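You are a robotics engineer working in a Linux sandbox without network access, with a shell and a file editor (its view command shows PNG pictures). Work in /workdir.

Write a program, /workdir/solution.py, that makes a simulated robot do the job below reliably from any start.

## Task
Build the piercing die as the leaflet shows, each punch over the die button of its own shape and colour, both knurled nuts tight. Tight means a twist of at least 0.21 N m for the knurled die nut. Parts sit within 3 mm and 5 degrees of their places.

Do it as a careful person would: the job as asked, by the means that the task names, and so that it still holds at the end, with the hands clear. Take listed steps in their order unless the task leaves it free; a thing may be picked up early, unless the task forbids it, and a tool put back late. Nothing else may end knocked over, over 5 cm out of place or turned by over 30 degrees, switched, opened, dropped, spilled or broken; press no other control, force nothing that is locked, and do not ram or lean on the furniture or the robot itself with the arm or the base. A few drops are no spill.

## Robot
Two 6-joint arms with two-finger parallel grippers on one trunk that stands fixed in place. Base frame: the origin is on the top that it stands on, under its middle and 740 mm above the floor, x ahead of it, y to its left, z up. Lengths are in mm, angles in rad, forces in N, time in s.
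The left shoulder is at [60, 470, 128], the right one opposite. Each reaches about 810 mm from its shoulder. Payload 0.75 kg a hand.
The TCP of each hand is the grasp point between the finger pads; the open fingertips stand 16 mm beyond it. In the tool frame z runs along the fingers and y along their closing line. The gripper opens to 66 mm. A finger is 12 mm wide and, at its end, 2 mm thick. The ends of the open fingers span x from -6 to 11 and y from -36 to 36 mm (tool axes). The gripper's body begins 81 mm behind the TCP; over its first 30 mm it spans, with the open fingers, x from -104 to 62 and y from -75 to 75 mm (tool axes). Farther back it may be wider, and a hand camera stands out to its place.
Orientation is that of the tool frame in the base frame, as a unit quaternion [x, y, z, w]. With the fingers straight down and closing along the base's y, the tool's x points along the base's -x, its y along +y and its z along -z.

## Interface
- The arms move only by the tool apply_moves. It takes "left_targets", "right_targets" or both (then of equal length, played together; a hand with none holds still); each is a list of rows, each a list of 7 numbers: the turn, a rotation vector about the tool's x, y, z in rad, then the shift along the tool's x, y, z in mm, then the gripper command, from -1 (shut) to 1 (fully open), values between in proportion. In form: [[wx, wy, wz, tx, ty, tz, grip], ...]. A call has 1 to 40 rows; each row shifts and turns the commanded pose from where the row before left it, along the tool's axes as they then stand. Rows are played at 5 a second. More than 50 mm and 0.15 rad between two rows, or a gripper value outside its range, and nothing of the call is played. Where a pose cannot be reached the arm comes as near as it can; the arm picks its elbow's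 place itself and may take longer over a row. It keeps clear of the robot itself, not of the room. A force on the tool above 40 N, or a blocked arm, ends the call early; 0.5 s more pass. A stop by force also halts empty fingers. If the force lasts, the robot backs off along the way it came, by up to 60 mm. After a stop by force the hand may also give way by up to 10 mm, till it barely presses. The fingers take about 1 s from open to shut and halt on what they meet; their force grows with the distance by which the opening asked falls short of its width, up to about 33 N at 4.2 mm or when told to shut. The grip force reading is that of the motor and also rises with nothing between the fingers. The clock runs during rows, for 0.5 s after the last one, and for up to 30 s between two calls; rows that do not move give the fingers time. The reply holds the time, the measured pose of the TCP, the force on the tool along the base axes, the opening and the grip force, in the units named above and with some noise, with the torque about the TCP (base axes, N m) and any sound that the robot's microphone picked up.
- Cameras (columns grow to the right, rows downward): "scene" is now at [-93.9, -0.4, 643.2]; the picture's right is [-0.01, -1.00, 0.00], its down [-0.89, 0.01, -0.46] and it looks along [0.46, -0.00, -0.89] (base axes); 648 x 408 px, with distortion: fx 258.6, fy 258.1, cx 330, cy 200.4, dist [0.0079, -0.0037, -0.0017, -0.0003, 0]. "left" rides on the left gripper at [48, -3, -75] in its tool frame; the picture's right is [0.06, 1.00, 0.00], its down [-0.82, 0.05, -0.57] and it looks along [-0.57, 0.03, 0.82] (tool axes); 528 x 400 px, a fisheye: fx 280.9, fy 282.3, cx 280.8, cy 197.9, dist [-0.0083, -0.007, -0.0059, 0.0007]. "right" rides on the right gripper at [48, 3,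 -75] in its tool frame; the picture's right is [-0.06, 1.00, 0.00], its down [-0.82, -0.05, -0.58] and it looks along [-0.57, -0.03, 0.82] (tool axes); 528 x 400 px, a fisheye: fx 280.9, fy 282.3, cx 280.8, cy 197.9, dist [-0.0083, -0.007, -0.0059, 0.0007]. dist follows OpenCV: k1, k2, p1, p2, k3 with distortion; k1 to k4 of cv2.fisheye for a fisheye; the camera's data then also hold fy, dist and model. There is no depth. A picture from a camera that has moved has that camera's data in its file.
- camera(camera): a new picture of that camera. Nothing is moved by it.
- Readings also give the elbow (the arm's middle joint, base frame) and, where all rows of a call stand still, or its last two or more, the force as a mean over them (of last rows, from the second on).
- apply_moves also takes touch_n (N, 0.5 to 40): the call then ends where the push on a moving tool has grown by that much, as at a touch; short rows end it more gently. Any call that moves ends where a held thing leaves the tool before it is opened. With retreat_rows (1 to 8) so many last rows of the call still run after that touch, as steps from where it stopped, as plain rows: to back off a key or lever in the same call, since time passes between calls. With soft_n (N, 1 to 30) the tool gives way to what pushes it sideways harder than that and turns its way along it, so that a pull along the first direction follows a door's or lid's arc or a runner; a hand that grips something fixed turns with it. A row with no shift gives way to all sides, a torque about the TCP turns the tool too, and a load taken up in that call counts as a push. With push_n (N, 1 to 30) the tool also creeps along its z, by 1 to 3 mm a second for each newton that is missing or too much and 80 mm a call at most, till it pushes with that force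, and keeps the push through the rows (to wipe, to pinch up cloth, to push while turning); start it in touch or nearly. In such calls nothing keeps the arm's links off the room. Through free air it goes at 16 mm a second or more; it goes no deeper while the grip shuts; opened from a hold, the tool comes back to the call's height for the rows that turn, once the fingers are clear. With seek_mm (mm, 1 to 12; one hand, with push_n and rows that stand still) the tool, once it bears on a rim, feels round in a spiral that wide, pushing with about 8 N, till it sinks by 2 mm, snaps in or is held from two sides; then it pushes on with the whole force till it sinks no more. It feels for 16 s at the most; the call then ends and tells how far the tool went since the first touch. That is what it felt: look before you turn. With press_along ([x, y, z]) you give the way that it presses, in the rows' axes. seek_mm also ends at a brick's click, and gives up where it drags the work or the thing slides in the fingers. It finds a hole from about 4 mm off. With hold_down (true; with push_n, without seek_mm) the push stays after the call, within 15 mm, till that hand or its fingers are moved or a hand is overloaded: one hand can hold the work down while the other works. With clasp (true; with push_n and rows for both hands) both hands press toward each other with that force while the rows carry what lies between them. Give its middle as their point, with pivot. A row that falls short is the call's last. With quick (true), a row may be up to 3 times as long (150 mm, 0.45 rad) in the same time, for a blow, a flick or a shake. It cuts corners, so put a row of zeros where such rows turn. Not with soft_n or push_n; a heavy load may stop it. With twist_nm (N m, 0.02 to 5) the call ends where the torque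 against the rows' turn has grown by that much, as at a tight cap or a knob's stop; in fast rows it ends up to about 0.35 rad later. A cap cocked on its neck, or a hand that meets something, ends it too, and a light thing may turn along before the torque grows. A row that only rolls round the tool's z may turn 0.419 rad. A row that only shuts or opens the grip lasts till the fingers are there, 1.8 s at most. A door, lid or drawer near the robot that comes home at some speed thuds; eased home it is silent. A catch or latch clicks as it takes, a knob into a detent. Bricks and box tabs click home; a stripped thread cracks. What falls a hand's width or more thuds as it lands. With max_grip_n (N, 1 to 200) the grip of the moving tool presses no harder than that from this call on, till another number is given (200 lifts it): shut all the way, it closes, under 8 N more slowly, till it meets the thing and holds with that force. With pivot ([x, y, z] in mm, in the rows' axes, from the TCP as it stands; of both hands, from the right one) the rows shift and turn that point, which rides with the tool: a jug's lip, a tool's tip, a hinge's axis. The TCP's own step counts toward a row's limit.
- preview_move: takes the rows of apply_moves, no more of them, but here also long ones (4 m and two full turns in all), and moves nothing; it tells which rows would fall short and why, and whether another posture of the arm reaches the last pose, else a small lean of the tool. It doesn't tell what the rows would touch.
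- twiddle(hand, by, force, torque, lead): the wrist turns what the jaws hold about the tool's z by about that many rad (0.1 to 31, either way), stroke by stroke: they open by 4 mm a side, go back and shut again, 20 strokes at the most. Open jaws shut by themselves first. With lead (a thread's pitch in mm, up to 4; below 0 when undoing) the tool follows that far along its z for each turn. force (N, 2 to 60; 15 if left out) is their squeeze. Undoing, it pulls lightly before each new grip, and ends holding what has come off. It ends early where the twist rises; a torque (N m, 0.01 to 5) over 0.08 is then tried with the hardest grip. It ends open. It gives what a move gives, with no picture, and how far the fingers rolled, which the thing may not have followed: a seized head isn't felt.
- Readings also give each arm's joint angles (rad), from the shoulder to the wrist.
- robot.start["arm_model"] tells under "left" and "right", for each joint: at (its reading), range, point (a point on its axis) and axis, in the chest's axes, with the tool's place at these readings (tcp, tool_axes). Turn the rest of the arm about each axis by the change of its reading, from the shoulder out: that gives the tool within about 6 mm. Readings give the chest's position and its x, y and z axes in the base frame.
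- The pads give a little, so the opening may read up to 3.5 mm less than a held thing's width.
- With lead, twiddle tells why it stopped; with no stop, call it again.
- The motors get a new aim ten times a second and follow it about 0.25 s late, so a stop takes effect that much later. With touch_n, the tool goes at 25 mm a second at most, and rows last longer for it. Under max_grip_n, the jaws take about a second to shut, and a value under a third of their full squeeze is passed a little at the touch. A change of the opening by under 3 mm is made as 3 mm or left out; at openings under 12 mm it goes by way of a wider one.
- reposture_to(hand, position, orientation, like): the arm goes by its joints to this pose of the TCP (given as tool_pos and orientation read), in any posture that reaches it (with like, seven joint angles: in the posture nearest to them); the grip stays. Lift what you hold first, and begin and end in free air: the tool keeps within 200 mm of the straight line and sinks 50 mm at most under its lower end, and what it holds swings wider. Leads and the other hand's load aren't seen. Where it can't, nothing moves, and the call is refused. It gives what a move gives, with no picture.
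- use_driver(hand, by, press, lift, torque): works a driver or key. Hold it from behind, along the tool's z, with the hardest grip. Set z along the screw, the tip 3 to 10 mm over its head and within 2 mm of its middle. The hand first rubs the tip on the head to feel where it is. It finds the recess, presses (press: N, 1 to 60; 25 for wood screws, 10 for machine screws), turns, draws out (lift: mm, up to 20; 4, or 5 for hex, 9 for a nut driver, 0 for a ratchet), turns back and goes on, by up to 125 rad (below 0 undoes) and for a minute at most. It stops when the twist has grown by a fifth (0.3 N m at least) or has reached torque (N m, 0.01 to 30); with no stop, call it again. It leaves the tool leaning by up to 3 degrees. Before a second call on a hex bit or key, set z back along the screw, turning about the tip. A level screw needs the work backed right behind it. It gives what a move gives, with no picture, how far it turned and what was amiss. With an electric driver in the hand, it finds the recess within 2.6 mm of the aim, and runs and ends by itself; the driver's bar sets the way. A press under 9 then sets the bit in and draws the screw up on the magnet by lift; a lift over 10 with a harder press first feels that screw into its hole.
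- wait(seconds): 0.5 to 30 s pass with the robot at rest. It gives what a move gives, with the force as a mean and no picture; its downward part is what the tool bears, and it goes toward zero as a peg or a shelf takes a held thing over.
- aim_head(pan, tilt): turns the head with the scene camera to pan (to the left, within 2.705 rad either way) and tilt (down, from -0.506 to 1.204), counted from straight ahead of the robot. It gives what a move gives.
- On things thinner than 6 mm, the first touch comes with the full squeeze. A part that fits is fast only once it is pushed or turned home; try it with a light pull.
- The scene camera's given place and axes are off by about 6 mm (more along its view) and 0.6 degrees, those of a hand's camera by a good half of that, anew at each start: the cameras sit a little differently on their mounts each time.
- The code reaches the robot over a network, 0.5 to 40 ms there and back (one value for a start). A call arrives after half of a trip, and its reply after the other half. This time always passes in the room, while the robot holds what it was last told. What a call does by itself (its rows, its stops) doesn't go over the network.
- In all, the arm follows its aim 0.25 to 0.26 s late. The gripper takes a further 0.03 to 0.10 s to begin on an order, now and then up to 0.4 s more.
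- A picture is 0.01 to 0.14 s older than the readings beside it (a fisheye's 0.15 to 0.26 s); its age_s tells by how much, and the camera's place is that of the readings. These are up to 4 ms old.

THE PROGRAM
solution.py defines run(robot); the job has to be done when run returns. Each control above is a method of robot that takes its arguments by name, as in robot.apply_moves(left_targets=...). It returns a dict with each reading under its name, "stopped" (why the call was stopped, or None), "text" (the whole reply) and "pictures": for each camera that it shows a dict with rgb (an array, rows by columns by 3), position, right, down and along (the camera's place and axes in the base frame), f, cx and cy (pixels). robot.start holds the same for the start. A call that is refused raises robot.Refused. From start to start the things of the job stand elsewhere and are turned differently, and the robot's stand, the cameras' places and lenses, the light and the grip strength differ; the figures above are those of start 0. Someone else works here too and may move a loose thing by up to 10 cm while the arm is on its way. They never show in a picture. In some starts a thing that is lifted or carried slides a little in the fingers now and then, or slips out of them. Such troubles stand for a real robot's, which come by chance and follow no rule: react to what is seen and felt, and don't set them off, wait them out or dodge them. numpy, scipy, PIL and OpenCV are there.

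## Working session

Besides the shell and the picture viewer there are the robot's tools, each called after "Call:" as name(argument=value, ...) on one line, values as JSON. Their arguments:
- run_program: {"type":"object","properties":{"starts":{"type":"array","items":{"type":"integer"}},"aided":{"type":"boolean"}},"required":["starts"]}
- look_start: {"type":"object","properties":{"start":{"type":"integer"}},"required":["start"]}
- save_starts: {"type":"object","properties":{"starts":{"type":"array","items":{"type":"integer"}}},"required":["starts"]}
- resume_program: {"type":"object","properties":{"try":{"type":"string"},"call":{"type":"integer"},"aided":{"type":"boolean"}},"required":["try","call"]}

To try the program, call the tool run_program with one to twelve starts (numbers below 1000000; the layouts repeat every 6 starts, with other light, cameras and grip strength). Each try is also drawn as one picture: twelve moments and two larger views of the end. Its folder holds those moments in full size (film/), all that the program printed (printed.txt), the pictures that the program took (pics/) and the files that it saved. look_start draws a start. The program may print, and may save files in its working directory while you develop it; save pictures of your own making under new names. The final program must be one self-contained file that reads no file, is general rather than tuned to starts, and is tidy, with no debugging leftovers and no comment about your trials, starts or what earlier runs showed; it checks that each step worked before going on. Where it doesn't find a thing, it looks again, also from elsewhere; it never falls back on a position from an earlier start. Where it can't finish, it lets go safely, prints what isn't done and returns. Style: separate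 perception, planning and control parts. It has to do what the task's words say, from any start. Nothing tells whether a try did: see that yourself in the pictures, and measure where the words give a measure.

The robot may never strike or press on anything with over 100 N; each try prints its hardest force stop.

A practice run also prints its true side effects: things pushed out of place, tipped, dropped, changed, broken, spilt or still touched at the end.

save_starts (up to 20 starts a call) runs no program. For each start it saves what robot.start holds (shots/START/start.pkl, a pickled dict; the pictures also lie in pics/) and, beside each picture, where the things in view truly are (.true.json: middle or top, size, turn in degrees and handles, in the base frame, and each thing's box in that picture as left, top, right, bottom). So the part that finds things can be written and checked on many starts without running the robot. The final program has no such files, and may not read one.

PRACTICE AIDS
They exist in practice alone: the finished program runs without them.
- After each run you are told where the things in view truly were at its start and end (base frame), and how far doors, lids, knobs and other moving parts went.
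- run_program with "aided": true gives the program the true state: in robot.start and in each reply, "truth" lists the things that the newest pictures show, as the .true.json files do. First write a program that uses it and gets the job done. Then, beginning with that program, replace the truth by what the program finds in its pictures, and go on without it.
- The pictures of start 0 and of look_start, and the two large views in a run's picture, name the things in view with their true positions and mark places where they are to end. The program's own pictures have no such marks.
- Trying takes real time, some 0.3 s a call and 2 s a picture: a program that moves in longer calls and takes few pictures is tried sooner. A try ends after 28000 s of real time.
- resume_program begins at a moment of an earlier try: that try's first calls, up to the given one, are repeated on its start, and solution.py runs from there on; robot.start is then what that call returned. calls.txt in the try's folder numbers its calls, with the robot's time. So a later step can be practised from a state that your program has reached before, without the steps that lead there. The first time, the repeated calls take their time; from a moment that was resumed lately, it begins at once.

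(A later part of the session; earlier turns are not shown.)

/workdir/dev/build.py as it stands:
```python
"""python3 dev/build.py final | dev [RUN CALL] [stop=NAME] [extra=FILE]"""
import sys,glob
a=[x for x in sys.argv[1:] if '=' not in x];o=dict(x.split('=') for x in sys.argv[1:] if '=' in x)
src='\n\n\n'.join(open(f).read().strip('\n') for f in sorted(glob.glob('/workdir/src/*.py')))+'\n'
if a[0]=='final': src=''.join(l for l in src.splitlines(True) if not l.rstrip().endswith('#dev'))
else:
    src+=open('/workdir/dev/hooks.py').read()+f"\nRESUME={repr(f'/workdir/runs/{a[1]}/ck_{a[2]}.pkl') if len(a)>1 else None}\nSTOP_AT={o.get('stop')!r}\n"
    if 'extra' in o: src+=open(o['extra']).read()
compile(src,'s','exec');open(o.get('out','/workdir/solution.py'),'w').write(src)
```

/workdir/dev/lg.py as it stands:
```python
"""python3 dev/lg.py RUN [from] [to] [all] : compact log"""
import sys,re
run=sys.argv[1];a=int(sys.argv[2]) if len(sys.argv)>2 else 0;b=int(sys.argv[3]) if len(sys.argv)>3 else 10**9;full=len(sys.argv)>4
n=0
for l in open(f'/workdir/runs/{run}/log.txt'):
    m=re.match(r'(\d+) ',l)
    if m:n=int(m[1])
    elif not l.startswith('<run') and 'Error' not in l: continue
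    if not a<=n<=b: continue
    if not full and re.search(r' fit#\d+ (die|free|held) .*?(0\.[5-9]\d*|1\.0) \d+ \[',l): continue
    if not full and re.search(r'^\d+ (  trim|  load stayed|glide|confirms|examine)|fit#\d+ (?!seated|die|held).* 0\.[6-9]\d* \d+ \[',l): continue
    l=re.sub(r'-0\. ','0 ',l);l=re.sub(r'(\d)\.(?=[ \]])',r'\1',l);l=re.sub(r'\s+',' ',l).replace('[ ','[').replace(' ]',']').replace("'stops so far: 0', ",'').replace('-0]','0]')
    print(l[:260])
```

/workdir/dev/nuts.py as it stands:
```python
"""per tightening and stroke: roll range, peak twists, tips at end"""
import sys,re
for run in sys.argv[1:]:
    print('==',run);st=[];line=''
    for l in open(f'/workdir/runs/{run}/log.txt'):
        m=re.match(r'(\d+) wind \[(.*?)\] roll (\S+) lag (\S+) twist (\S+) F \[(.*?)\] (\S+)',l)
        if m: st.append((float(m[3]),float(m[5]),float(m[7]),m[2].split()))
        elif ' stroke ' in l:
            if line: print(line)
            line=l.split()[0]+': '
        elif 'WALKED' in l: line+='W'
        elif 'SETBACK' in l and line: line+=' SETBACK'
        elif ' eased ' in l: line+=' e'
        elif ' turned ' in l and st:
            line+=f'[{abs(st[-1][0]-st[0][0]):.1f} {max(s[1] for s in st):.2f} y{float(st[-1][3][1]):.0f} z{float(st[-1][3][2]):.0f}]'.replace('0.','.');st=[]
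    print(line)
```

```bash
cd /workdir; for s in 36 37 38 39 40 41 42 43 44 45 46 47; do python3 dev/nuts.py 039_start$s | awk '{ if (length($0)>130) print substr($0,1,6) " ... " substr($0,length($0)-120); else print }'; done; for s in 36 37 38 39 40 41 42 43 44 45 46 47; do echo "== $s"; python3 dev/lg.py 039_start$s | grep -E "SETBACK" | cut -c1-140; done
```

```text
== 039_start36
1319: [5.0 .12 y-11 z111][5.0 .15 y-12 z111][5.0 .15 y-11 z114][5.0 .15 y-11 z112][5.0 .18 y-12 z114][1.5 .06 y-12 z112]
1511:  ... z110][5.0 .17 y104 z111][5.0 .15 y104 z112][5.0 .13 y104 z111][5.0 .12 y104 z112][5.1 .15 y104 z112][1.3 .45 y103 z112] e
1776: [4.9 .15 y-12 z110][4.9 .28 y-11 z110][.5 .48 y-12 z113]
1874: [2.6 .45 y104 z112]
1914: W[1.2 .45 y-14 z109][.0 .45 y-11 z112]
== 039_start37
1268: [5.1 .14 y-4 z110][5.0 .13 y-4 z113][5.0 .12 y-3 z110][5.0 .14 y-5 z110][5.0 .15 y-4 z110][1.5 .10 y-5 z111]
1469:  ... z110][5.0 .14 y111 z112][5.0 .14 y112 z111][5.0 .15 y111 z111][5.0 .15 y112 z110][5.0 .11 y111 z111][2.9 .44 y112 z112] e
1743: [5.0 .13 y-3 z111][4.7 .41 y-4 z111]
1820: [2.8 .47 y114 z112]
1861: W[1.1 .40 y-4 z111]W[1.1 .38 y-3 z111][1.5 .42 y-4 z110]
== 039_start38
1290: [5.0 .13 y62 z112][5.0 .14 y62 z111][5.0 .13 y61 z112][5.0 .13 y60 z112][5.0 .12 y61 z110][1.5 .08 y60 z112]
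1478:  ... z110][5.0 .12 y-54 z110][5.0 .15 y-55 z110][5.1 .12 y-54 z111][5.0 .15 y-54 z110][5.0 .19 y-54 z112][1.2 .39 y-53 z113] e
1751: [4.9 .13 y62 z111][4.9 .13 y62 z109][1.5 .53 y62 z111]
1842: [2.5 .43 y-54 z111]
1879: [.7 .50 y64 z110]
== 039_start39
1242: [5.0 .13 y67 z112][5.0 .15 y67 z111][5.0 .12 y67 z111][5.0 .13 y67 z110][5.0 .11 y67 z110][1.5 .09 y66 z112]
1432:  ... z111][4.9 .10 y-49 z112][4.9 .12 y-50 z111][4.9 .10 y-48 z113][4.9 .12 y-50 z110][4.9 .14 y-49 z111][2.3 .38 y-49 z111] e
1705: [5.0 .13 y66 z111][5.1 .47 y66 z112]W[3.2 .42 y67 z109][.4 .39 y67 z111]
1829: [3.0 .50 y-48 z111]
1872: W[1.1 .36 y67 z112]W[1.1 .42 y67 z111][.9 .44 y67 z112]
== 039_start40
1302: [4.8 .13 y114 z110][4.9 .12 y113 z112][4.9 .15 y113 z110][4.9 .14 y113 z111][4.9 .15 y113 z111][2.3 .08 y114 z112]
1484:  ... 13 y1 z113][5.0 .13 y-3 z111][5.0 .16 y-4 z111][5.1 .13 y-1 z113][5.1 .14 y-2 z112][5.0 .11 y-2 z113][1.3 .38 y-1 z113] e
1758: [4.9 .12 y112 z111][4.9 .53 y113 z110][.2 .43 y112 z114]
1845: [2.5 .43 y-3 z111]
1886: [.3 .49 y114 z112]
== 039_start41
1387: [5.0 .14 y-1 z109][5.1 .14 y1 z110][5.0 .10 y1 z110][5.0 .11 y1 z112][5.0 .12 y2 z111][1.4 .08 y2 z113]
1587:  ... 4.9 .15 y-115 z111][4.9 .15 y-116 z110][4.9 .14 y-114 z110][4.9 .13 y-115 z111][4.9 .16 y-114 z112][2.3 .36 y-114 z112] e
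1857: [5.0 .16 y1 z111][5.0 .34 y-1 z114]W[1.2 .38 y3 z111][2.7 .37 y0 z108]
1989: [3.3 .52 y-115 z111]
2034: W[1.1 .31 y2 z108]W[2.2 .39 y2 z109][1.0 .39 y2 z110]
== 039_start42
1247: [4.9 .11 y-3 z108][4.9 .17 y-3 z112]W[3.1 .14 y-7 z117][4.9 .15 y-5 z111][4.8 .15 y-5 z111][4.0 .14 y-6 z115]
1441:  ... z111][5.0 .14 y110 z112][5.1 .15 y110 z111][5.0 .14 y110 z111][5.0 .14 y110 z111][5.0 .15 y109 z112][1.3 .42 y109 z112] e
1698: [4.9 .15 y-6 z110][4.9 .15 y-8 z112][2.6 .49 y-5 z109]
1798: [2.6 .44 y111 z110]
1840: [.6 .42 y-7 z111]
== 039_start43
1225:  ... .11 y-8 z112][3.7 .09 y-8 z112][3.7 .10 y-7 z110][3.7 .10 y-7 z110][3.7 .10 y-6 z113][3.6 .11 y-6 z112][.7 .08 y-10 z113]
1445:  ... z111][5.0 .12 y107 z112][5.1 .15 y109 z111][5.0 .14 y108 z111][5.0 .14 y108 z111][5.0 .14 y108 z111][1.3 .41 y108 z113] e
1711: [3.7 .10 y-6 z112][3.7 .12 y-7 z110][2.6 .46 y-7 z111]
1803: [2.7 .42 y109 z112]
1843: [.0 .54 y-8 z112]
== 039_start44
1432: [4.9 .11 y70 z112][4.9 .12 y71 z110][4.9 .12 y71 z112][4.9 .11 y70 z112][4.9 .12 y71 z111][2.2 .08 y70 z112]
1617:  ... z111][5.0 .16 y-46 z111][5.0 .13 y-43 z112][5.0 .16 y-45 z112][5.0 .14 y-45 z111][5.1 .13 y-46 z113][1.1 .37 y-45 z113] e
1878: [4.9 .11 y71 z112][4.9 .32 y70 z110][.4 .53 y70 z112]
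1966: [2.6 .46 y-46 z112]
2007: [.9 .52 y71 z111]
== 039_start45
1226: [5.0 .15 y52 z111][5.0 .13 y52 z111][5.0 .14 y52 z112][5.0 .15 y52 z111][5.0 .13 y52 z111][1.5 .10 y52 z113]
1419:  ... z112][4.9 .12 y-64 z110][4.9 .12 y-65 z112][4.9 .10 y-64 z112][4.9 .13 y-64 z112][4.9 .12 y-64 z113][2.2 .38 y-66 z112] e
1688: [5.1 .10 y52 z112][5.0 .12 y52 z112][1.1 .47 y52 z113]
1776: [2.6 .42 y-66 z111]
1817: [.2 .50 y52 z112]
== 039_start46
1270: [4.9 .14 y109 z110][4.9 .16 y109 z112][4.9 .14 y110 z110][4.9 .13 y110 z108][4.9 .14 y111 z108][2.2 .16 y109 z110]
1465:  ... 3 y-5 z111][4.9 .14 y-8 z109][4.9 .13 y-6 z110][4.9 .15 y-8 z111][4.9 .13 y-6 z109][4.9 .16 y-5 z110][2.8 .41 y-4 z111] e
1745: [4.9 .12 y110 z111][4.9 .14 y109 z111][1.1 .45 y110 z112]
1831: [3.2 .46 y-5 z110]
1874: [.1 .49 y111 z111]
== 039_start47
1278: [5.0 .13 y8 z111][5.0 .12 y7 z110][5.0 .10 y8 z112][5.0 .12 y8 z111][5.1 .14 y8 z111][1.5 .06 y7 z112]
1470:  ... 4.9 .12 y-108 z111][4.8 .12 y-109 z111][4.9 .15 y-108 z112][4.9 .13 y-109 z110][4.9 .16 y-109 z112][2.4 .41 y-107 z113] e
1738: [4.9 .13 y7 z109][4.9 .13 y7 z108]W[1.1 .44 y7 z112]W[1.0 .40 y7 z110][.0 .43 y7 z113]
1872: [3.3 .45 y-109 z112]
1918: [.0 .45 y8 z113]
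== 36
472 SETBACK the cross button has slipped out of the fingers 
1135 SETBACK the top shoe is not where it was 
== 37
737 SETBACK the punch plate has slid too far in the fingers 
1054 SETBACK the top shoe is not where it was 
== 38
== 39
== 40
493 SETBACK the stripper has slid too far in the fingers 
== 41
== 42
707 SETBACK the punch plate has slipped out of the fingers 
== 43
== 44
658 SETBACK the spring has slipped out of the fingers 
== 45
== 46
== 47
```

```bash
cd /workdir; grep -n "hold_of" src/*.py dev/*.py | head -20; sed -n 1580,1598p solution.py; awk 'length($0)>120 {print FILENAME": "FNR": "length($0)}' src/*.py | head -40; sed -n 2447,2690p solution.py
```

```text
src/40_planning.py:165:def hold_of(kind, bearing, lean, tips):
src/40_planning.py:181:        self.holds = {grasp: hold_of(kind, *grasp) for grasp in product(bearings, LEANS, kind.tips)}
    return kind.width + 12


def touch_opening(kind):
    return 30 if kind.long else 17


def hold_of(kind, bearing, lean, tips):
    """The tool's pose in a part's frame.  Fingers that lean take it higher up and reach past its axis."""
    aslant = abs(np.sin(lean))
    place = planar(0, 0, bearing * 2 * np.pi / BEARINGS, tips + 4 * aslant + 3 * max(0, -np.cos(lean)))
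    return hand_at(place, lean) @ shift(z=4 * aslant ** 4)


class Planner:
    """Chooses arm and grasp for a part, and a stop on the table if no single grasp will do."""

    def __init__(self, calibrations, world, thing, opening=None):
        kind = thing.kind
src/20_perception.py: 116: 121
src/20_perception.py: 196: 122
src/25_survey.py: 61: 128
src/25_survey.py: 136: 123
src/25_survey.py: 146: 122
src/25_survey.py: 165: 124
src/35_world.py: 117: 136
src/35_world.py: 137: 150
src/35_world.py: 138: 171
src/35_world.py: 148: 126
src/35_world.py: 228: 244
src/35_world.py: 239: 126
src/35_world.py: 242: 126
src/35_world.py: 270: 121
src/35_world.py: 271: 121
src/40_planning.py: 100: 132
src/40_planning.py: 136: 128
src/40_planning.py: 146: 122
src/40_planning.py: 307: 123
src/40_planning.py: 326: 122
src/50_control.py: 133: 122
src/50_control.py: 274: 122
src/55_skills.py: 153: 124
src/60_job.py: 153: 155
# ====================================================================== job

TRIES = 10
HEAD_TILT = 1.1
SEARCH_GRID = np.array(list(product((-40, 80, 220, 360), (-300, -150, 0, 150, 300), [0])))


class Job:
    """The order of the work, and what to do when a step goes wrong."""

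    def __init__(self, robot):
        self.robot = robot
        self.arms = {side: Worker(robot, side) for side in ('left', 'right')}
        self.world = World([arm.kinematics.shoulder for arm in self.arms.values()])
        self.look_yaws = [-45, 0, -90, -135, 45]
        for arm, partner in permutations(self.arms.values()):
            arm.world, arm.partner = self.world, partner

    def use(self, side):
        """Get all but one arm out of the way; returns that one."""
        for arm in self.arms.values():
            if arm.side != side:
                arm.park()
        return self.arms.get(side)

    def scene(self):
        self.use(None)
        return View(self.robot.camera(camera='scene')['pictures']['scene'])

    def prepare(self):
        """Find everything with the head and let each arm get its bearings; failing that, look from elsewhere."""
        for pan in (0, 0.3, -0.3):
            if pan:
                self.robot.aim_head(pan=pan, tilt=HEAD_TILT)
            try:
                self.world.survey(self.scene())
                for side in self.arms:
                    self.use(side).get_bearings()
                return
            except Setback as setback:
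                print(f'Setback: {setback}.')
        raise Setback('the die cannot be found')

    def peer_at(self, point):
        """A close view of a point by the handier arm, or None."""
        arms = sorted(self.arms.values(), key=lambda arm: abs(np.linalg.norm(arm.kinematics.shoulder - point) - 380))
        for arm, yaw in product(arms, self.look_yaws):
            if self.use(arm.side).peer_at(point, 210, yaw):
                return arm.look_round()
        return None

    def places_to_look(self, thing, wary):
        """The berth that a lost thing was over, where the head suspects it, where it was last, then everywhere."""
        scene, berth = self.scene(), self.world.berth(thing)
        self.world.watch.update(scene)
        places = [carry(berth.place, thing.kind.shape.middle)] if berth else []
        places += [find.middle for find in self.world.search(scene, thing, wary)[:5]] + [thing.middle * (1, 1, 0)]
        return places + sorted(SEARCH_GRID, key=lambda point: np.linalg.norm(point - thing.middle))

    def scour(self, thing, wary):
        """Look from place to place, and more closely at anything glimpsed on the way; returns a clear find or None."""
        places, seen, screened = self.places_to_look(thing, wary), [], []
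        while places and len(seen) < 40:
            point = places.pop(0)
            if is_near(point, seen, 25):
                continue
            view = self.peer_at(point)
            (seen if view else screened).append(point)
            for find in self.world.search(view, thing, wary)[:1] if view else ():
                if find.quality > SURE_FIT and find.merit > 0.15:
                    if is_near(find.middle, screened + (seen if find.merit > 0.42 else [point]), 30):
                        return find
                    places.insert(0, find.middle)
        return None

    def find(self, thing):
        """Look for a lost thing with the hands' cameras; each round looks from another side."""
        for arm in self.arms.values():
            arm.grip(OPEN_GAP)
        for wary in (True, False):
            find = self.scour(thing, wary)
            if find:
                return self.world.take_find(thing, find.pose)
            self.look_yaws.append(self.look_yaws.pop(0))
        raise Setback(f'the {thing.kind.name} is nowhere to be seen')

    def muster(self):
        """If anything is lost, see what else has been moved, and find it all."""
        if any(thing.lost for thing in self.world.things):
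            self.world.recount(self.scene())
        for thing in self.world.things:
            if thing.lost:
                self.find(thing)

    def planner(self, thing, opening=None):
        return Planner({side: arm.calibration for side, arm in self.arms.items()}, self.world, thing, opening)

    def leg_for(self, thing, seat, ask_robot=False):
        """The best first leg from where a thing is to a seat, or None."""
        planner, release = self.planner(thing), shift(z=seat.release)

        def passable(leg):
            way = planner.way_to(leg, thing.pose, self.arms[leg.side].pose, seat.entry + 22 if leg.final else 25)
            return way and (not ask_robot or self.use(leg.side).can_follow(way, 7))

        leg = planner.choose(thing.pose, release @ self.world.die @ seat.place, passable, thing.shunned)
        return leg._replace(goal=invert(release) @ leg.goal) if leg and leg.final else leg

    def cost(self, thing, seat):
        if self.world.has_entered(thing, seat):
            return -99
        leg = self.leg_for(thing, seat)
        return leg.cost if leg else 99

    def next_pair(self, seats):
        """The part and the seat to do next: the easiest of the pairing that is easiest in all."""
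        things = self.world.loose(seats[0].kind)
        seats = [seat for seat in seats if seat.kind is seats[0].kind]
        if len(seats) == 1:
            return things[0], seats[0]
        costs = [[self.cost(thing, seat) for thing in things] for seat in seats]
        order = min(permutations(range(len(things))), key=lambda order: sum(row[k] for row, k in zip(costs, order)))
        row = min(range(len(seats)), key=lambda row: costs[row][order[row]])
        return things[order[row]], seats[row]

    def choose_end(self, thing, seat):
        """Of a fallen part whose ends are alike, count the handier one as its top."""
        if thing.kind.reversible and not thing.upright:
            first, cost = thing.pose, self.cost(thing, seat)
            thing.pose = about(frame(position=thing.middle), (0, 0, 0, 0, 0, np.pi)) @ first
            if self.cost(thing, seat) > cost:
                thing.pose = first

    def make_room(self, thing):
        """Slide a thing that the fingers can't get round into the open."""
        planner = self.planner(thing, touch_opening(thing.kind))
        for side, hold in planner.touches(thing.pose)[:6]:
            if self.use(side).reach(shift(z=HOVER) @ thing.pose @ hold):
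                return self.arms[side].drag(thing, hold, planner.way_out(thing.pose))

    def fetch(self, thing, seat):
        """Pick a thing up with the arm and the grasp that suit its seat; returns the leg begun."""
        self.choose_end(thing, seat)
        for _ in range(4):
            leg, middle, before = self.leg_for(thing, seat, True), thing.middle, thing.pose
            if not leg:
                if not self.world.berth(thing):
                    self.make_room(thing)
                raise thing.lose('cannot be taken to its place from where it lay')
            arm = self.use(leg.side)
            thing.shunned.append(leg)
            arm.look_over(thing, leg.hold, HOVER)
            if np.linalg.norm(thing.middle - middle) < 4 and abs(heading(thing.pose @ invert(before))) < 0.12:
                break
            thing.shunned.pop()
        arm.take(thing, leg.hold)
        return leg

    def bring(self, thing, seat):
        """Carry a thing into its seat, by way of the table if need be; returns the arm that let go of it."""
        for _ in range(4):
            leg = self.fetch(thing, seat)
            arm = self.arms[leg.side]
            if leg.final:
                thing.pose = arm.insert(seat, leg.goal)
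                return arm
            arm.set_down(leg.goal)
        raise Setback(f'the {thing.kind.name} gets no nearer to its place')

    def hand_over(self, thing, seat):
        """Bring the handiest arm over a thing that is in its seat; returns that arm."""
        planner, place = self.planner(thing), shift(z=seat.release) @ self.world.die @ seat.place
        costs = planner.table(place, 0)
        for side, *grasp in sorted(costs, key=costs.get)[:12]:
            if self.use(side).reach(shift(z=30) @ place @ planner.holds[tuple(grasp)]):
                return self.arms[side]
        raise Setback(f'no arm gets to the {thing.kind.name}')

    def fit(self, thing, seat):
        if self.world.has_entered(thing, seat):
            arm, thing.pose = self.hand_over(thing, seat), shift(z=(seat.place - thing.pose)[2, 3]) @ thing.pose
            arm.look_round()
        else:
            arm = self.bring(thing, seat)
        pressed = seat.release and seat.kind is not NUT and arm.press_home(thing.pose)
        arm.withdraw()
        if not (pressed or thing.kind is NUT or not seat.release and self.world.is_home(arm.look_round(), thing)):
            raise thing.lose('is not home')
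        thing.seat = seat
        self.world.tightenings = list(TIGHTENINGS)

    def tighten(self, seat, twist, run, ease):
        nut = next(thing for thing in self.world.things if thing.seat is seat)
        arm = self.hand_over(nut, seat)
        firm = arm.tighten(nut, twist, run, ease)
        if not ease and not (firm and self.world.is_home(arm.look_round(), nut)):
            raise Setback('the nut is not down and tight')

    def advance(self):
        world = self.world
        self.muster()
        seats = next((world.vacant(seats) for seats in STEPS if world.vacant(seats)), None)
        if seats:
            self.fit(*self.next_pair(seats))
        else:
            self.tighten(*world.tightenings[0])
            del world.tightenings[0]

    def build(self):
        """Work through the leaflet's steps; each gets several tries."""
        setbacks = Counter()
        while self.world.undone():
            stage = len(self.world.undone()), len(self.world.tightenings)
            try:
                self.advance()
            except Setback as setback:
                setbacks[stage] += 1
                if setbacks[stage] == TRIES:
                    raise
                print(f'Setback: {setback}.')
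                self.get_clear()

    def get_clear(self):
        for arm in self.arms.values():
            if not arm.parked:
                arm.get_clear()

    def finish(self):
        for arm in self.arms.values():
            with suppress(Setback):
                arm.park()
        undone = self.world.undone()
        print('Not done: ' + ', '.join(undone) + '.' if undone else 'The die is built and both nuts are tight.')


def run(robot):
    job = Job(robot)
    try:
        job.prepare()
        job.build()
    except Setback as setback:
        print(f'Giving up: {setback}.')
        job.get_clear()
    job.finish()
```

```bash
cd /workdir; sed -i 's/def hold_of(kind, bearing, lean, tips):/def hold_of(bearing, lean, tips):/; s/hold_of(kind, \*grasp)/hold_of(*grasp)/' src/40_planning.py; python3 dev/build.py final; awk 'length($0)>120 {print FNR": "$0}' solution.py
```

```text
595:         return np.where(found, steps[best] + 0.25 * (before - after) / bend, 0), np.where(found, strength[rows, best], 0)
675:     scores = (maps[bins % ORIENTATIONS, at[..., 1], at[..., 0]] * view.covers(pixels)) @ seen.lengths / seen.lengths.sum()
776:         around = cv2.GaussianBlur(features * bare[..., None], (0, 0), 7) / (cv2.GaussianBlur(bare, (0, 0), 7)[..., None] + 1e-6)
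851:         inside = np.mean([self._flat(kind.tint, z) + 0.3 * self._flat('thing', z) for z in heights], 0) / 1.3 * self.ground
861:             score = cv2.filter2D(inside, -1, stamp / stamp.sum()) - 0.8 * cv2.filter2D(outside, -1, border / border.sum())
880:                     fit = locate(self.view, kind.shape, start, spread(2.5, *uneven, min(0.15, 5 / size)), self.known, level)
1278:         slabs = [Thing(BASE, self.die), Thing(RACK, self.rack), *(other for other in self.things if other.kind.long and not other.lost)]
1307:         fit = simplest([locate(view, shape, shift(z=height) @ place, spread(berth.doubt, doubt, 0.02, 0.03), self.near(place))
1392:         fits = [align(view, thing.kind.shape, pose, pose, pose @ shift(z=45), spread(0.2, 0.3, 0.01, 0.005), others, (2, 1.5))
1419:                 guide.pose = guide.pose @ from_twist(to_twist(invert(guide.pose) @ found) * fit.count / (fit.count + 40))
1420:             twists.append([*(guide.pose - place)[:3, 3], 0, 0, heading(guide.pose @ invert(place)) * (leading is PLATE)])
1522:     return joints if (joints > kinematics.limits[:, 0] + spare).all() and (joints < kinematics.limits[:, 1] - spare).all() else None
1558:         raised = [drawn_in(calibration, shift(x=detour * (pose[0, 3] < 150), z=top - pose[2, 3] if rise else 0) @ pose, stretch)
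1568:             yield [pose for before, pose in zip(poses, poses[1:]) if not np.allclose(before, pose, atol=2e-3)] or [target]
1729:                 legs += [leg._replace(cost=leg.cost + relay + onward.cost) for leg in self.legs(takes, spot, stops, False)]
1748:             unhindered = all(self.chart.shortfall(points + share * way + 3 * UP, 0) <= 0 for share in (0.3, 0.5, 0.75, 1))
1894:         self._drive([np.array([np.interp(at, range(count + 1), column) for column in zip(*postures)]) for at in stations])
2033:         start, points, poses = shift(*(8 * inward / np.linalg.norm(inward))) @ self.pose, hand_points(round(self.gap)), []
2212:         if depth > 2 and not self.glide(shift(z=depth + 3) @ start, self.foot, (0.5, 0.5, 1.5, 0.012, 0.012, 0.012), 7, 24):
```

```bash
cd /workdir; for n in 595 675 776 851 861 880 1278 1307 1392 1419 1522 1558 1568 1729 1748 1894 2033 2212; do echo "--- $n"; sed -n "$((n-2)),$((n+2))p" solution.py; done; cat dev/ed.py; sed -n 715,950p solution.py
```

```text
--- 595
        bend = np.minimum(before - 2 * peak + after, -1e-6)
        found = merit.max(1) > 0
        return np.where(found, steps[best] + 0.25 * (before - after) / bend, 0), np.where(found, strength[rows, best], 0)

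    def ridges(self, slack):
--- 675
    bins = np.round(np.arctan2(seen.normals[:, 1], seen.normals[:, 0]) / np.pi * ORIENTATIONS).astype(int)
    at = np.clip(np.round(pixels).astype(int), 0, (maps.shape[2] - 1, maps.shape[1] - 1))
    scores = (maps[bins % ORIENTATIONS, at[..., 1], at[..., 0]] * view.covers(pixels)) @ seen.lengths / seen.lengths.sum()
    scores -= 0.003 * (deviations ** 2).sum(1)
    poses, floor = [], 0.7 * scores.max()
--- 776
    bare = np.float32(shares['table'] ** 4)
    for _ in range(6):
        around = cv2.GaussianBlur(features * bare[..., None], (0, 0), 7) / (cv2.GaussianBlur(bare, (0, 0), 7)[..., None] + 1e-6)
        alike = np.exp(-0.5 * (((features - around) / np.float32((0.045, 0.045, 0.13))) ** 2).sum(2) ** 2)
        bare = np.float32(np.maximum(shares['table'] ** 4, alike))
--- 851
        rest, corners = shift_to_middle @ rest, carry(shift_to_middle, corners)
        heights = [round(z) for z in self.level + np.linspace(0.15, 0.9, 3) * corners[:, 2].max()]
        inside = np.mean([self._flat(kind.tint, z) + 0.3 * self._flat('thing', z) for z in heights], 0) / 1.3 * self.ground
        outside = np.min([self._flat('thing', z) for z in heights], 0)
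        reach = int(np.hypot(corners[:, 0], corners[:, 1]).max() / CELL) + 5
--- 861
            paint(stamp, carry(planar(0, 0, yaw), corners)[:, 1::-1] / CELL + reach, 1)
            border = cv2.dilate(stamp, disc(4)) - cv2.dilate(stamp, disc(1))
            score = cv2.filter2D(inside, -1, stamp / stamp.sum()) - 0.8 * cv2.filter2D(outside, -1, border / border.sum())
            best_yaw[score > best] = yaw
            best = np.maximum(best, score)
--- 880
                for half_turn in (0, np.pi) if kind.turns == 1 or abs(rest[2, 2]) < 0.9 else (0,):
                    start = about(level, (0, 0, 0, 0, 0, half_turn)) @ blot.pose
                    fit = locate(self.view, kind.shape, start, spread(2.5, *uneven, min(0.15, 5 / size)), self.known, level)
                    merit = blot.merit * fit.quality * (1 if rest[2, 2] > 0.9 else 0.88)
                    finds.append(Find(kind, fit.pose, merit, fit.quality * (fit.count > 20)))
--- 1278
    def supports(self, thing):
        """The flat things near a small one that it may have fallen on."""
        slabs = [Thing(BASE, self.die), Thing(RACK, self.rack), *(other for other in self.things if other.kind.long and not other.lost)]
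        return [slab for slab in slabs if thing.kind.falls
                and (np.abs(carry(invert(slab.pose), thing.middle)) < slab.kind.shape.bounds[1] + (70, 70, 300)).all()]
--- 1307
        shape, place = thing.kind.shape, planar(*berth.place[:2, 3], heading(thing.pose), berth.place[2, 3])
        heights = [(0, 0.3), *((height, 3) for height in np.arange(4, berth.entry + 8, 8))]
        fit = simplest([locate(view, shape, shift(z=height) @ place, spread(berth.doubt, doubt, 0.02, 0.03), self.near(place))
                        for height, doubt in heights])
        x, y, z = carry(fit.pose, shape.middle) - carry(place, shape.middle)
--- 1392
        thing, view = arm.load, arm.view(picture)
        spins, others = wrap(np.arange(0, 90, 3) * DEG, np.pi / 2), self.near(thing.pose, thing)
        fits = [align(view, thing.kind.shape, pose, pose, pose @ shift(z=45), spread(0.2, 0.3, 0.01, 0.005), others, (2, 1.5))
                for pose in (thing.pose @ turn(z=spin) for spin in spins)]
        scores = gaussian_filter1d([label_score(fit, 'shank') for fit in fits], 0.8, mode='wrap')
--- 1419
            found = kept_level(place, fit.pose, (0, 0, leading.shape.height))
            if fit.quality > GOOD_FIT and distance(found, place) < 2.3:
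                guide.pose = guide.pose @ from_twist(to_twist(invert(guide.pose) @ found) * fit.count / (fit.count + 40))
            twists.append([*(guide.pose - place)[:3, 3], 0, 0, heading(guide.pose @ invert(place)) * (leading is PLATE)])
        return about(frame(position=self.die[:3, 3]), np.mean(twists, 0)) if twists else np.eye(4)
--- 1522
    if joints is None or np.abs(joints[3]) > 1.3 or joints[4] < 0.2:
        return None
    return joints if (joints > kinematics.limits[:, 0] + spare).all() and (joints < kinematics.limits[:, 1] - spare).all() else None


--- 1558
                                                         (70, 0.85), (70, 0.75), (130, 0.8))):
        top = max(pose[2, 3] for pose in clear) + rise
        raised = [drawn_in(calibration, shift(x=detour * (pose[0, 3] < 150), z=top - pose[2, 3] if rise else 0) @ pose, stretch)
                  for pose in clear]
        raised = [unwound(calibration.kinematics, pose, roll) for pose, roll in zip(raised, rolls)]
--- 1568
        if all(chart.shortfall(at, TRANSIT_MARGIN - 3) < 6 - TRANSIT_HEADROOM and pole_gap(at) > room for at in swept):
            poses = [start, *between(start, clear[0], 15), *across, *between(clear[1], target, 15)]
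            yield [pose for before, pose in zip(poses, poses[1:]) if not np.allclose(before, pose, atol=2e-3)] or [target]


--- 1729
            stops = self.table(spot)
            for onward in self.legs(stops, goal, puts, True)[:1]:
                legs += [leg._replace(cost=leg.cost + relay + onward.cost) for leg in self.legs(takes, spot, stops, False)]
        if tilt(pose) > 0.3 and (thorough or len(legs) < 3):
            legs += self.turnings(takes, self.kind.falls[0] if pose[2, 2] < -0.9 else pose)
--- 1748

        def merit(way):
            unhindered = all(self.chart.shortfall(points + share * way + 3 * UP, 0) <= 0 for share in (0.3, 0.5, 0.75, 1))
            room = sum(self.is_free(points + way, margin) for margin in (4, 8, 12, 20, 30, 40))
            inward = -np.linalg.norm(points.mean(0) + way - (200, 0, 0))
--- 1894
        count = len(poses)
        stations = [0.3, *range(1, count), count - 0.45, count - 0.15, count]
        self._drive([np.array([np.interp(at, range(count + 1), column) for column in zip(*postures)]) for at in stations])

    def move(self, target, stride=15.0):
--- 2033
        """How far the hand can roll clockwise (sense 1) or back (-1), with a margin to the robot itself."""
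        inward = -self.pose[:3, 3] * (1, 1, 0)
        start, points, poses = shift(*(8 * inward / np.linalg.norm(inward))) @ self.pose, hand_points(round(self.gap)), []
        for angle in np.arange(0.15, 2.6 - sense * self.rolled, 0.15):
            if pole_gap(carry(start @ turn(z=sense * angle), points)) < 8:
--- 2212
        """Draw the load straight up until it is free, and so much more."""
        start, depth = self.pose, self.world.depth_of(self.load)
        if depth > 2 and not self.glide(shift(z=depth + 3) @ start, self.foot, (0.5, 0.5, 1.5, 0.012, 0.012, 0.012), 7, 24):
            raise Setback(f'the {self.load.kind.name} does not come out')
        self.move(shift(z=depth + more) @ start)
class Ed:
    def __init__(s,f): s.f='/workdir/src/'+f;s.s=open(s.f).read()
    def rep(s,a,b):
        assert s.s.count(a)==1,(s.s.count(a),a)
        s.s=s.s.replace(a,b);return s
    def cut(s,a,b,new):
        i=s.s.index(a);j=s.s.index(b,i) if b else len(s.s)
        s.s=s.s[:i]+new+s.s[j:];return s
    def save(s): open(s.f,'w').write(s.s)


# A tint is a stretch in (log red/green, log blue/green), both counted from the table's colour.
TINTS = {'table': ((0.02, 0.01), (-0.3, -0.1)), 'grey': ((0.11, 0.11), (0.2, 0.16)),
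         'cream': ((0.16, 0.03), (0.25, -0.05)), 'red': ((0.6, 0.03), (1.5, 0.0)),
         'bronze': ((0.45, -0.19), (0.8, -0.42)), 'yellow': ((0.14, -0.16), (0.36, -0.6)),
         'blue': ((-0.04, 0.19), (-0.22, 0.65))}
CELL = 2.5
GRID = np.stack(np.meshgrid(np.arange(-220, 520, CELL), np.arange(-620, 620, CELL), [0.0], indexing='ij'), -1)[:, :, 0]
BETWEEN_ARMS = np.abs(GRID[..., 1]) < 470
IN_FRONT = BETWEEN_ARMS & (GRID[..., 0] > -110)
WORKTOP = IN_FRONT & (GRID[..., 0] < 440)


def cells(points):
    """Row and column of GRID under each point."""
    return (np.asarray(points)[..., :2] - GRID[0, 0, :2]) / CELL


def paint(canvas, corners, value):
    """Fill the convex outline round some (column, row) points."""
    outline = cv2.convexHull(np.round(np.clip(corners, -2000, 2000) * 16).astype(np.int32))
    cv2.fillConvexPoly(canvas, outline, float(value), shift=4)


def disc(radius):
    return cv2.getStructuringElement(cv2.MORPH_ELLIPSE, (2 * int(radius) + 1,) * 2)


def silhouette(view, bodies):
    mask = np.zeros(view.image.shape[:2], np.float32)
    eye = invert(view.pose)
    for shape, pose in bodies:
        for solid in shape.solids:
            corners = carry(pose, solid.corners)
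            corners = corners[carry(eye, corners)[:, 2] > 5]
            if len(corners) > 2:
                paint(mask, view.project(corners), 1)
    return mask


@lru_cache(maxsize=1)
def tint_shares(view):
    """For each tint, how much each pixel looks like it."""
    levels = np.log(cv2.GaussianBlur(view.image, (0, 0), 0.7) + 10)
    features = np.dstack([levels[..., 0] - levels[..., 1], levels[..., 2] - levels[..., 1], levels.mean(2)])
    greenish = (features[..., 0] + features[..., 1] < -0.06) & (features[..., 2] > 4.0)
    table = GRID[WORKTOP][::23]
    at = np.round(view.project(table[view.shows(table)])).astype(int)
    at = at[greenish[at[:, 1], at[:, 0]]]
    features -= np.median(features[at[:, 1], at[:, 0]], 0) if len(at) > 20 else (-0.15, -0.11, 4.9)
    gaps = []
    for pale, deep in np.array(list(TINTS.values()), np.float32):
        offset, run = features[..., :2] - pale, deep - pale
        gaps.append(((offset - np.clip(offset @ run / (run @ run), 0, 1)[..., None] * run) ** 2).sum(2))
    odds = np.exp((np.min(gaps, 0) - gaps) / (2 * 0.045 ** 2))
    shares = dict(zip(TINTS, odds / odds.sum(0)))

    # Sheen bleaches the table: grow it into whatever differs only gradually from it.
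    bare = np.float32(shares['table'] ** 4)
    for _ in range(6):
        around = cv2.GaussianBlur(features * bare[..., None], (0, 0), 7) / (cv2.GaussianBlur(bare, (0, 0), 7)[..., None] + 1e-6)
        alike = np.exp(-0.5 * (((features - around) / np.float32((0.045, 0.045, 0.13))) ** 2).sum(2) ** 2)
        bare = np.float32(np.maximum(shares['table'] ** 4, alike))
    glare = np.clip((view.image.min(2) - 225) / 20, 0, 1)
    thing = np.maximum((1 - shares['table']) * (1 - alike), glare)
    brighter = np.clip((features - around)[..., 2] / 0.3 + 0.4, 0, 1)
    shares['metal'] = np.maximum(shares['grey'] + shares['cream'], glare)
    shares['light'] = shares['metal'] * np.clip(brighter + 0.4, 0, 1)
    shares['dark'] = shares['grey'] * (1 - 0.7 * brighter) * (1 - glare)
    shares['blue'] = shares['blue'] + 0.2 * shares['grey']
    shares['yellow'] = np.maximum(shares['yellow'] + 0.3 * shares['cream'], 0.5 * glare)
    shares['cream'] = np.maximum(shares['cream'] + 0.3 * shares['grey'], 0.5 * glare)
    return {'thing': thing, **{tint: share * thing for tint, share in shares.items()}}


class Find(namedtuple('Find', 'kind pose merit quality', defaults=(0.0,))):
    @property
    def middle(self):
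        return carry(self.pose, self.kind.shape.middle)


class Watch:
    """Tells from the head's pictures where something may have come to lie since the first of them."""

    def __init__(self, view, movable):
        self.view, self.first = view, self._levels(view)
        self.covered = self.suspect = silhouette(view, movable)

    @staticmethod
    def _levels(view):
        return cv2.GaussianBlur(np.log(view.image + 10), (0, 0), 0.8)

    def update(self, view):
        change = self._levels(view) - self.first
        changed = np.linalg.norm(change - np.median(change, (0, 1)), axis=2) > 0.15
        self.suspect = cv2.dilate(np.maximum(np.float32(changed), self.covered), disc(2))

    def denies(self, points, others):
        """Which of these points are in plain view with nothing new at them."""
        columns, rows = np.float32(self.view.project(points)).T[:, None]
        return self.view.shows(points, others) & (cv2.remap(self.suspect, columns, rows, cv2.INTER_NEAREST)[0] == 0)


class Survey:
    """Finds things on the table, or on top of a support, in one picture: blots of their tint, then their edges."""

    def __init__(self, view, known=(), ground=WORKTOP, support=None):
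        self.view = view
        self.shares = dict(tint_shares(view))
        self.known = list(known)
        self.open = np.float32(view.covers(np.indices(view.image.shape[1::-1]).T, 0))
        self._pixels = {}
        self.ground, self.level = ground, 0.0
        if support:
            slab = carry(support.pose, support.kind.shape.solids[0].corners)
            self.ground, self.level = np.zeros(WORKTOP.shape, np.uint8), slab[:, 2].max() + BEVEL
            paint(self.ground, cells(slab)[:, ::-1], 1)
            self.shares['thing'] = self.shares['thing'] * np.maximum(1 - 2 * self.shares[support.kind.tint], 0)
        self.explain([body for body in (*known, *view.screens) if not support or body.pose is not support.pose])

    def explain(self, bodies):
        self.open *= 1 - cv2.dilate(silhouette(self.view, bodies), disc(1))

    def _flat(self, tint, z):
        if z not in self._pixels:
            self._pixels[z] = self.view.project(GRID + z * UP).astype(np.float32)
        pixels = self._pixels[z]
        return cv2.remap(self.shares[tint] * self.open, pixels, None, cv2.INTER_LINEAR)

    def blots(self, kind, rest, count):
        """The likeliest poses of a kind that lies as in rest, by tint and footprint."""
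        corners = carry(rest, kind.shape.corners if kind.falls else kind.shape.solids[0].corners)
        shift_to_middle = shift(*-carry(rest, kind.shape.middle) * (1, 1, 0))
        rest, corners = shift_to_middle @ rest, carry(shift_to_middle, corners)
        heights = [round(z) for z in self.level + np.linspace(0.15, 0.9, 3) * corners[:, 2].max()]
        inside = np.mean([self._flat(kind.tint, z) + 0.3 * self._flat('thing', z) for z in heights], 0) / 1.3 * self.ground
        outside = np.min([self._flat('thing', z) for z in heights], 0)
        reach = int(np.hypot(corners[:, 0], corners[:, 1]).max() / CELL) + 5
        period = np.pi / 2 if kind.turns == 4 and tilt(rest) < 0.1 else np.pi
        yaws = [0.0] if kind.turns == 0 and abs(rest[2, 2]) > 0.9 else np.arange(0, period, min(0.27, 4 / reach))
        best, best_yaw = np.full(GRID.shape[:2], -1.0), np.zeros(GRID.shape[:2])
        for yaw in yaws:
            stamp = np.zeros((2 * reach + 1,) * 2, np.float32)
            paint(stamp, carry(planar(0, 0, yaw), corners)[:, 1::-1] / CELL + reach, 1)
            border = cv2.dilate(stamp, disc(4)) - cv2.dilate(stamp, disc(1))
            score = cv2.filter2D(inside, -1, stamp / stamp.sum()) - 0.8 * cv2.filter2D(outside, -1, border / border.sum())
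            best_yaw[score > best] = yaw
            best = np.maximum(best, score)
        finds = []
        while len(finds) < count and best.max() > 0.15:
            cell = np.unravel_index(best.argmax(), best.shape)
            finds.append(Find(kind, planar(*GRID[cell][:2], best_yaw[cell], self.level) @ rest, float(best[cell])))
            cv2.circle(best, (int(cell[1]), int(cell[0])), max(10, reach // 2), -1, -1)
        return finds

    def candidates(self, kind, rests=(np.eye(4),), count=3):
        """Blots that have been fitted to the edges, the best first."""
        finds, uneven = [], (1.2, 0.04) if self.level else (0, 0)
        for rest in rests:
            for blot in self.blots(kind, rest, count):
                level = frame(position=carry(blot.pose, kind.shape.middle))
                size = np.ptp(kind.shape.corners, axis=0).max()
                for half_turn in (0, np.pi) if kind.turns == 1 or abs(rest[2, 2]) < 0.9 else (0,):
                    start = about(level, (0, 0, 0, 0, 0, half_turn)) @ blot.pose
                    fit = locate(self.view, kind.shape, start, spread(2.5, *uneven, min(0.15, 5 / size)), self.known, level)
                    merit = blot.merit * fit.quality * (1 if rest[2, 2] > 0.9 else 0.88)
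                    finds.append(Find(kind, fit.pose, merit, fit.quality * (fit.count > 20)))
        return sorted(finds, key=lambda find: -find.merit)

    def stands_out(self, find):
        """Whether something fills a find's outline and ends there, unlike the rim of something larger."""
        inside = silhouette(self.view, [Body(find.kind.shape, find.pose)])
        scale = self.view.picture['f'] / distance(self.view.pose, find.pose)
        border = cv2.dilate(inside, disc(max(3, 8 * scale))) - cv2.dilate(inside, disc(max(1, 2 * scale)))
        filled, crowded, tinted = ((self.shares[tint] * self.open * area).sum() / ((self.open * area).sum() + 1)
                                   for tint, area in (('thing', inside), ('thing', border), (find.kind.tint, border)))
        return filled > 0.42 and crowded < 0.5 and min(crowded, tinted) < 0.32

    def share_out(self, kinds):
        """One find for each of these kinds that shows, the surest first, no two on one spot."""
        pool = {kind.name: self.candidates(kind, count=5) for kind in kinds}
        finds, wanted = [], [kind.name for kind in kinds]
        for find in sorted((find for finds in pool.values() for find in finds), key=lambda find: -find.merit):
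            free = all(distance(find.pose, other.pose) > 18 for other in finds)
            if find.kind.name in wanted and free and find.merit > 0.08:
                finds.append(find)
                wanted.remove(find.kind.name)
        self.explain([Body(find.kind.shape, find.pose) for find in finds])
        return finds

    def bare(self):
        """The cells of GRID that show table or things already explained."""
        return cv2.blur(self._flat('thing', 0), (7, 7)) < 0.4

    def open_ground(self, width):
        """The cells of GRID that are bare, or lie under something of less than that width."""
        return cv2.morphologyEx(np.uint8(self.bare() & IN_FRONT), cv2.MORPH_CLOSE, disc(width / 2 / CELL)) > 0

    def table_top(self, places):
        """The bare cells among and round these places."""
        among = np.zeros(GRID.shape[:2], np.uint8)
        paint(among, cells([np.zeros(3), *(pose[:3, 3] for pose in places)])[:, ::-1], 1)
        return (cv2.dilate(among, disc(70 / CELL)) > 0) & self.bare()

    def misses(self, kind, pose, others):
        """Whether the place of a thing is in plain view and does not have its tint."""
        place = silhouette(self.view, [Body(kind.shape, pose)]) * (1 - silhouette(self.view, others))
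        return place.sum() > 60 and np.average(self.shares[kind.tint], weights=place) < 0.26

    def _top_share(self, kind, pose):
        """How much the place where a standing thing would have its top looks like its tint."""
        top = carry(pose, np.c_[polygon(0.8 * kind.width, 8), np.full(8, kind.shape.height)])
        return cv2.remap(self.shares[kind.tint], np.float32([self.view.project(top)]), None, cv2.INTER_LINEAR).mean()

    def centred(self, rack):
        """The rack's pose, slid along until its sockets are under the punches; its own ends may be hidden."""
        return max((rack @ shift(x) for x in range(-18, 19)), key=lambda pose: sum(
            max(self._top_share(kind, pose @ socket) for socket in RACK_SOCKETS) for kind in PUNCHES.values()))

    def rack_contents(self, rack, kinds):
        """Which of these kinds stands in which of the rack's sockets."""
        def find_at(kind, place):
            fit = locate(self.view, kind.shape, place, spread(1.5, 0, 0, 0), [Body(RACK.shape, rack)])
            return Find(kind, place, fit.quality * (0.3 + self._top_share(kind, fit.pose)))

        table = [[find_at(kind, rack @ socket) for socket in RACK_SOCKETS] for kind in kinds]
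        order = max(permutations(range(len(RACK_SOCKETS)), len(kinds)),
                    key=lambda order: sum(row[k].merit for row, k in zip(table, order)))
        finds = [row[k] for row, k in zip(table, order)]
        self.explain([Body(RACK.shape, rack), *(Body(find.kind.shape, find.pose) for find in finds)])
        return finds


# ================================================================ arm model
```

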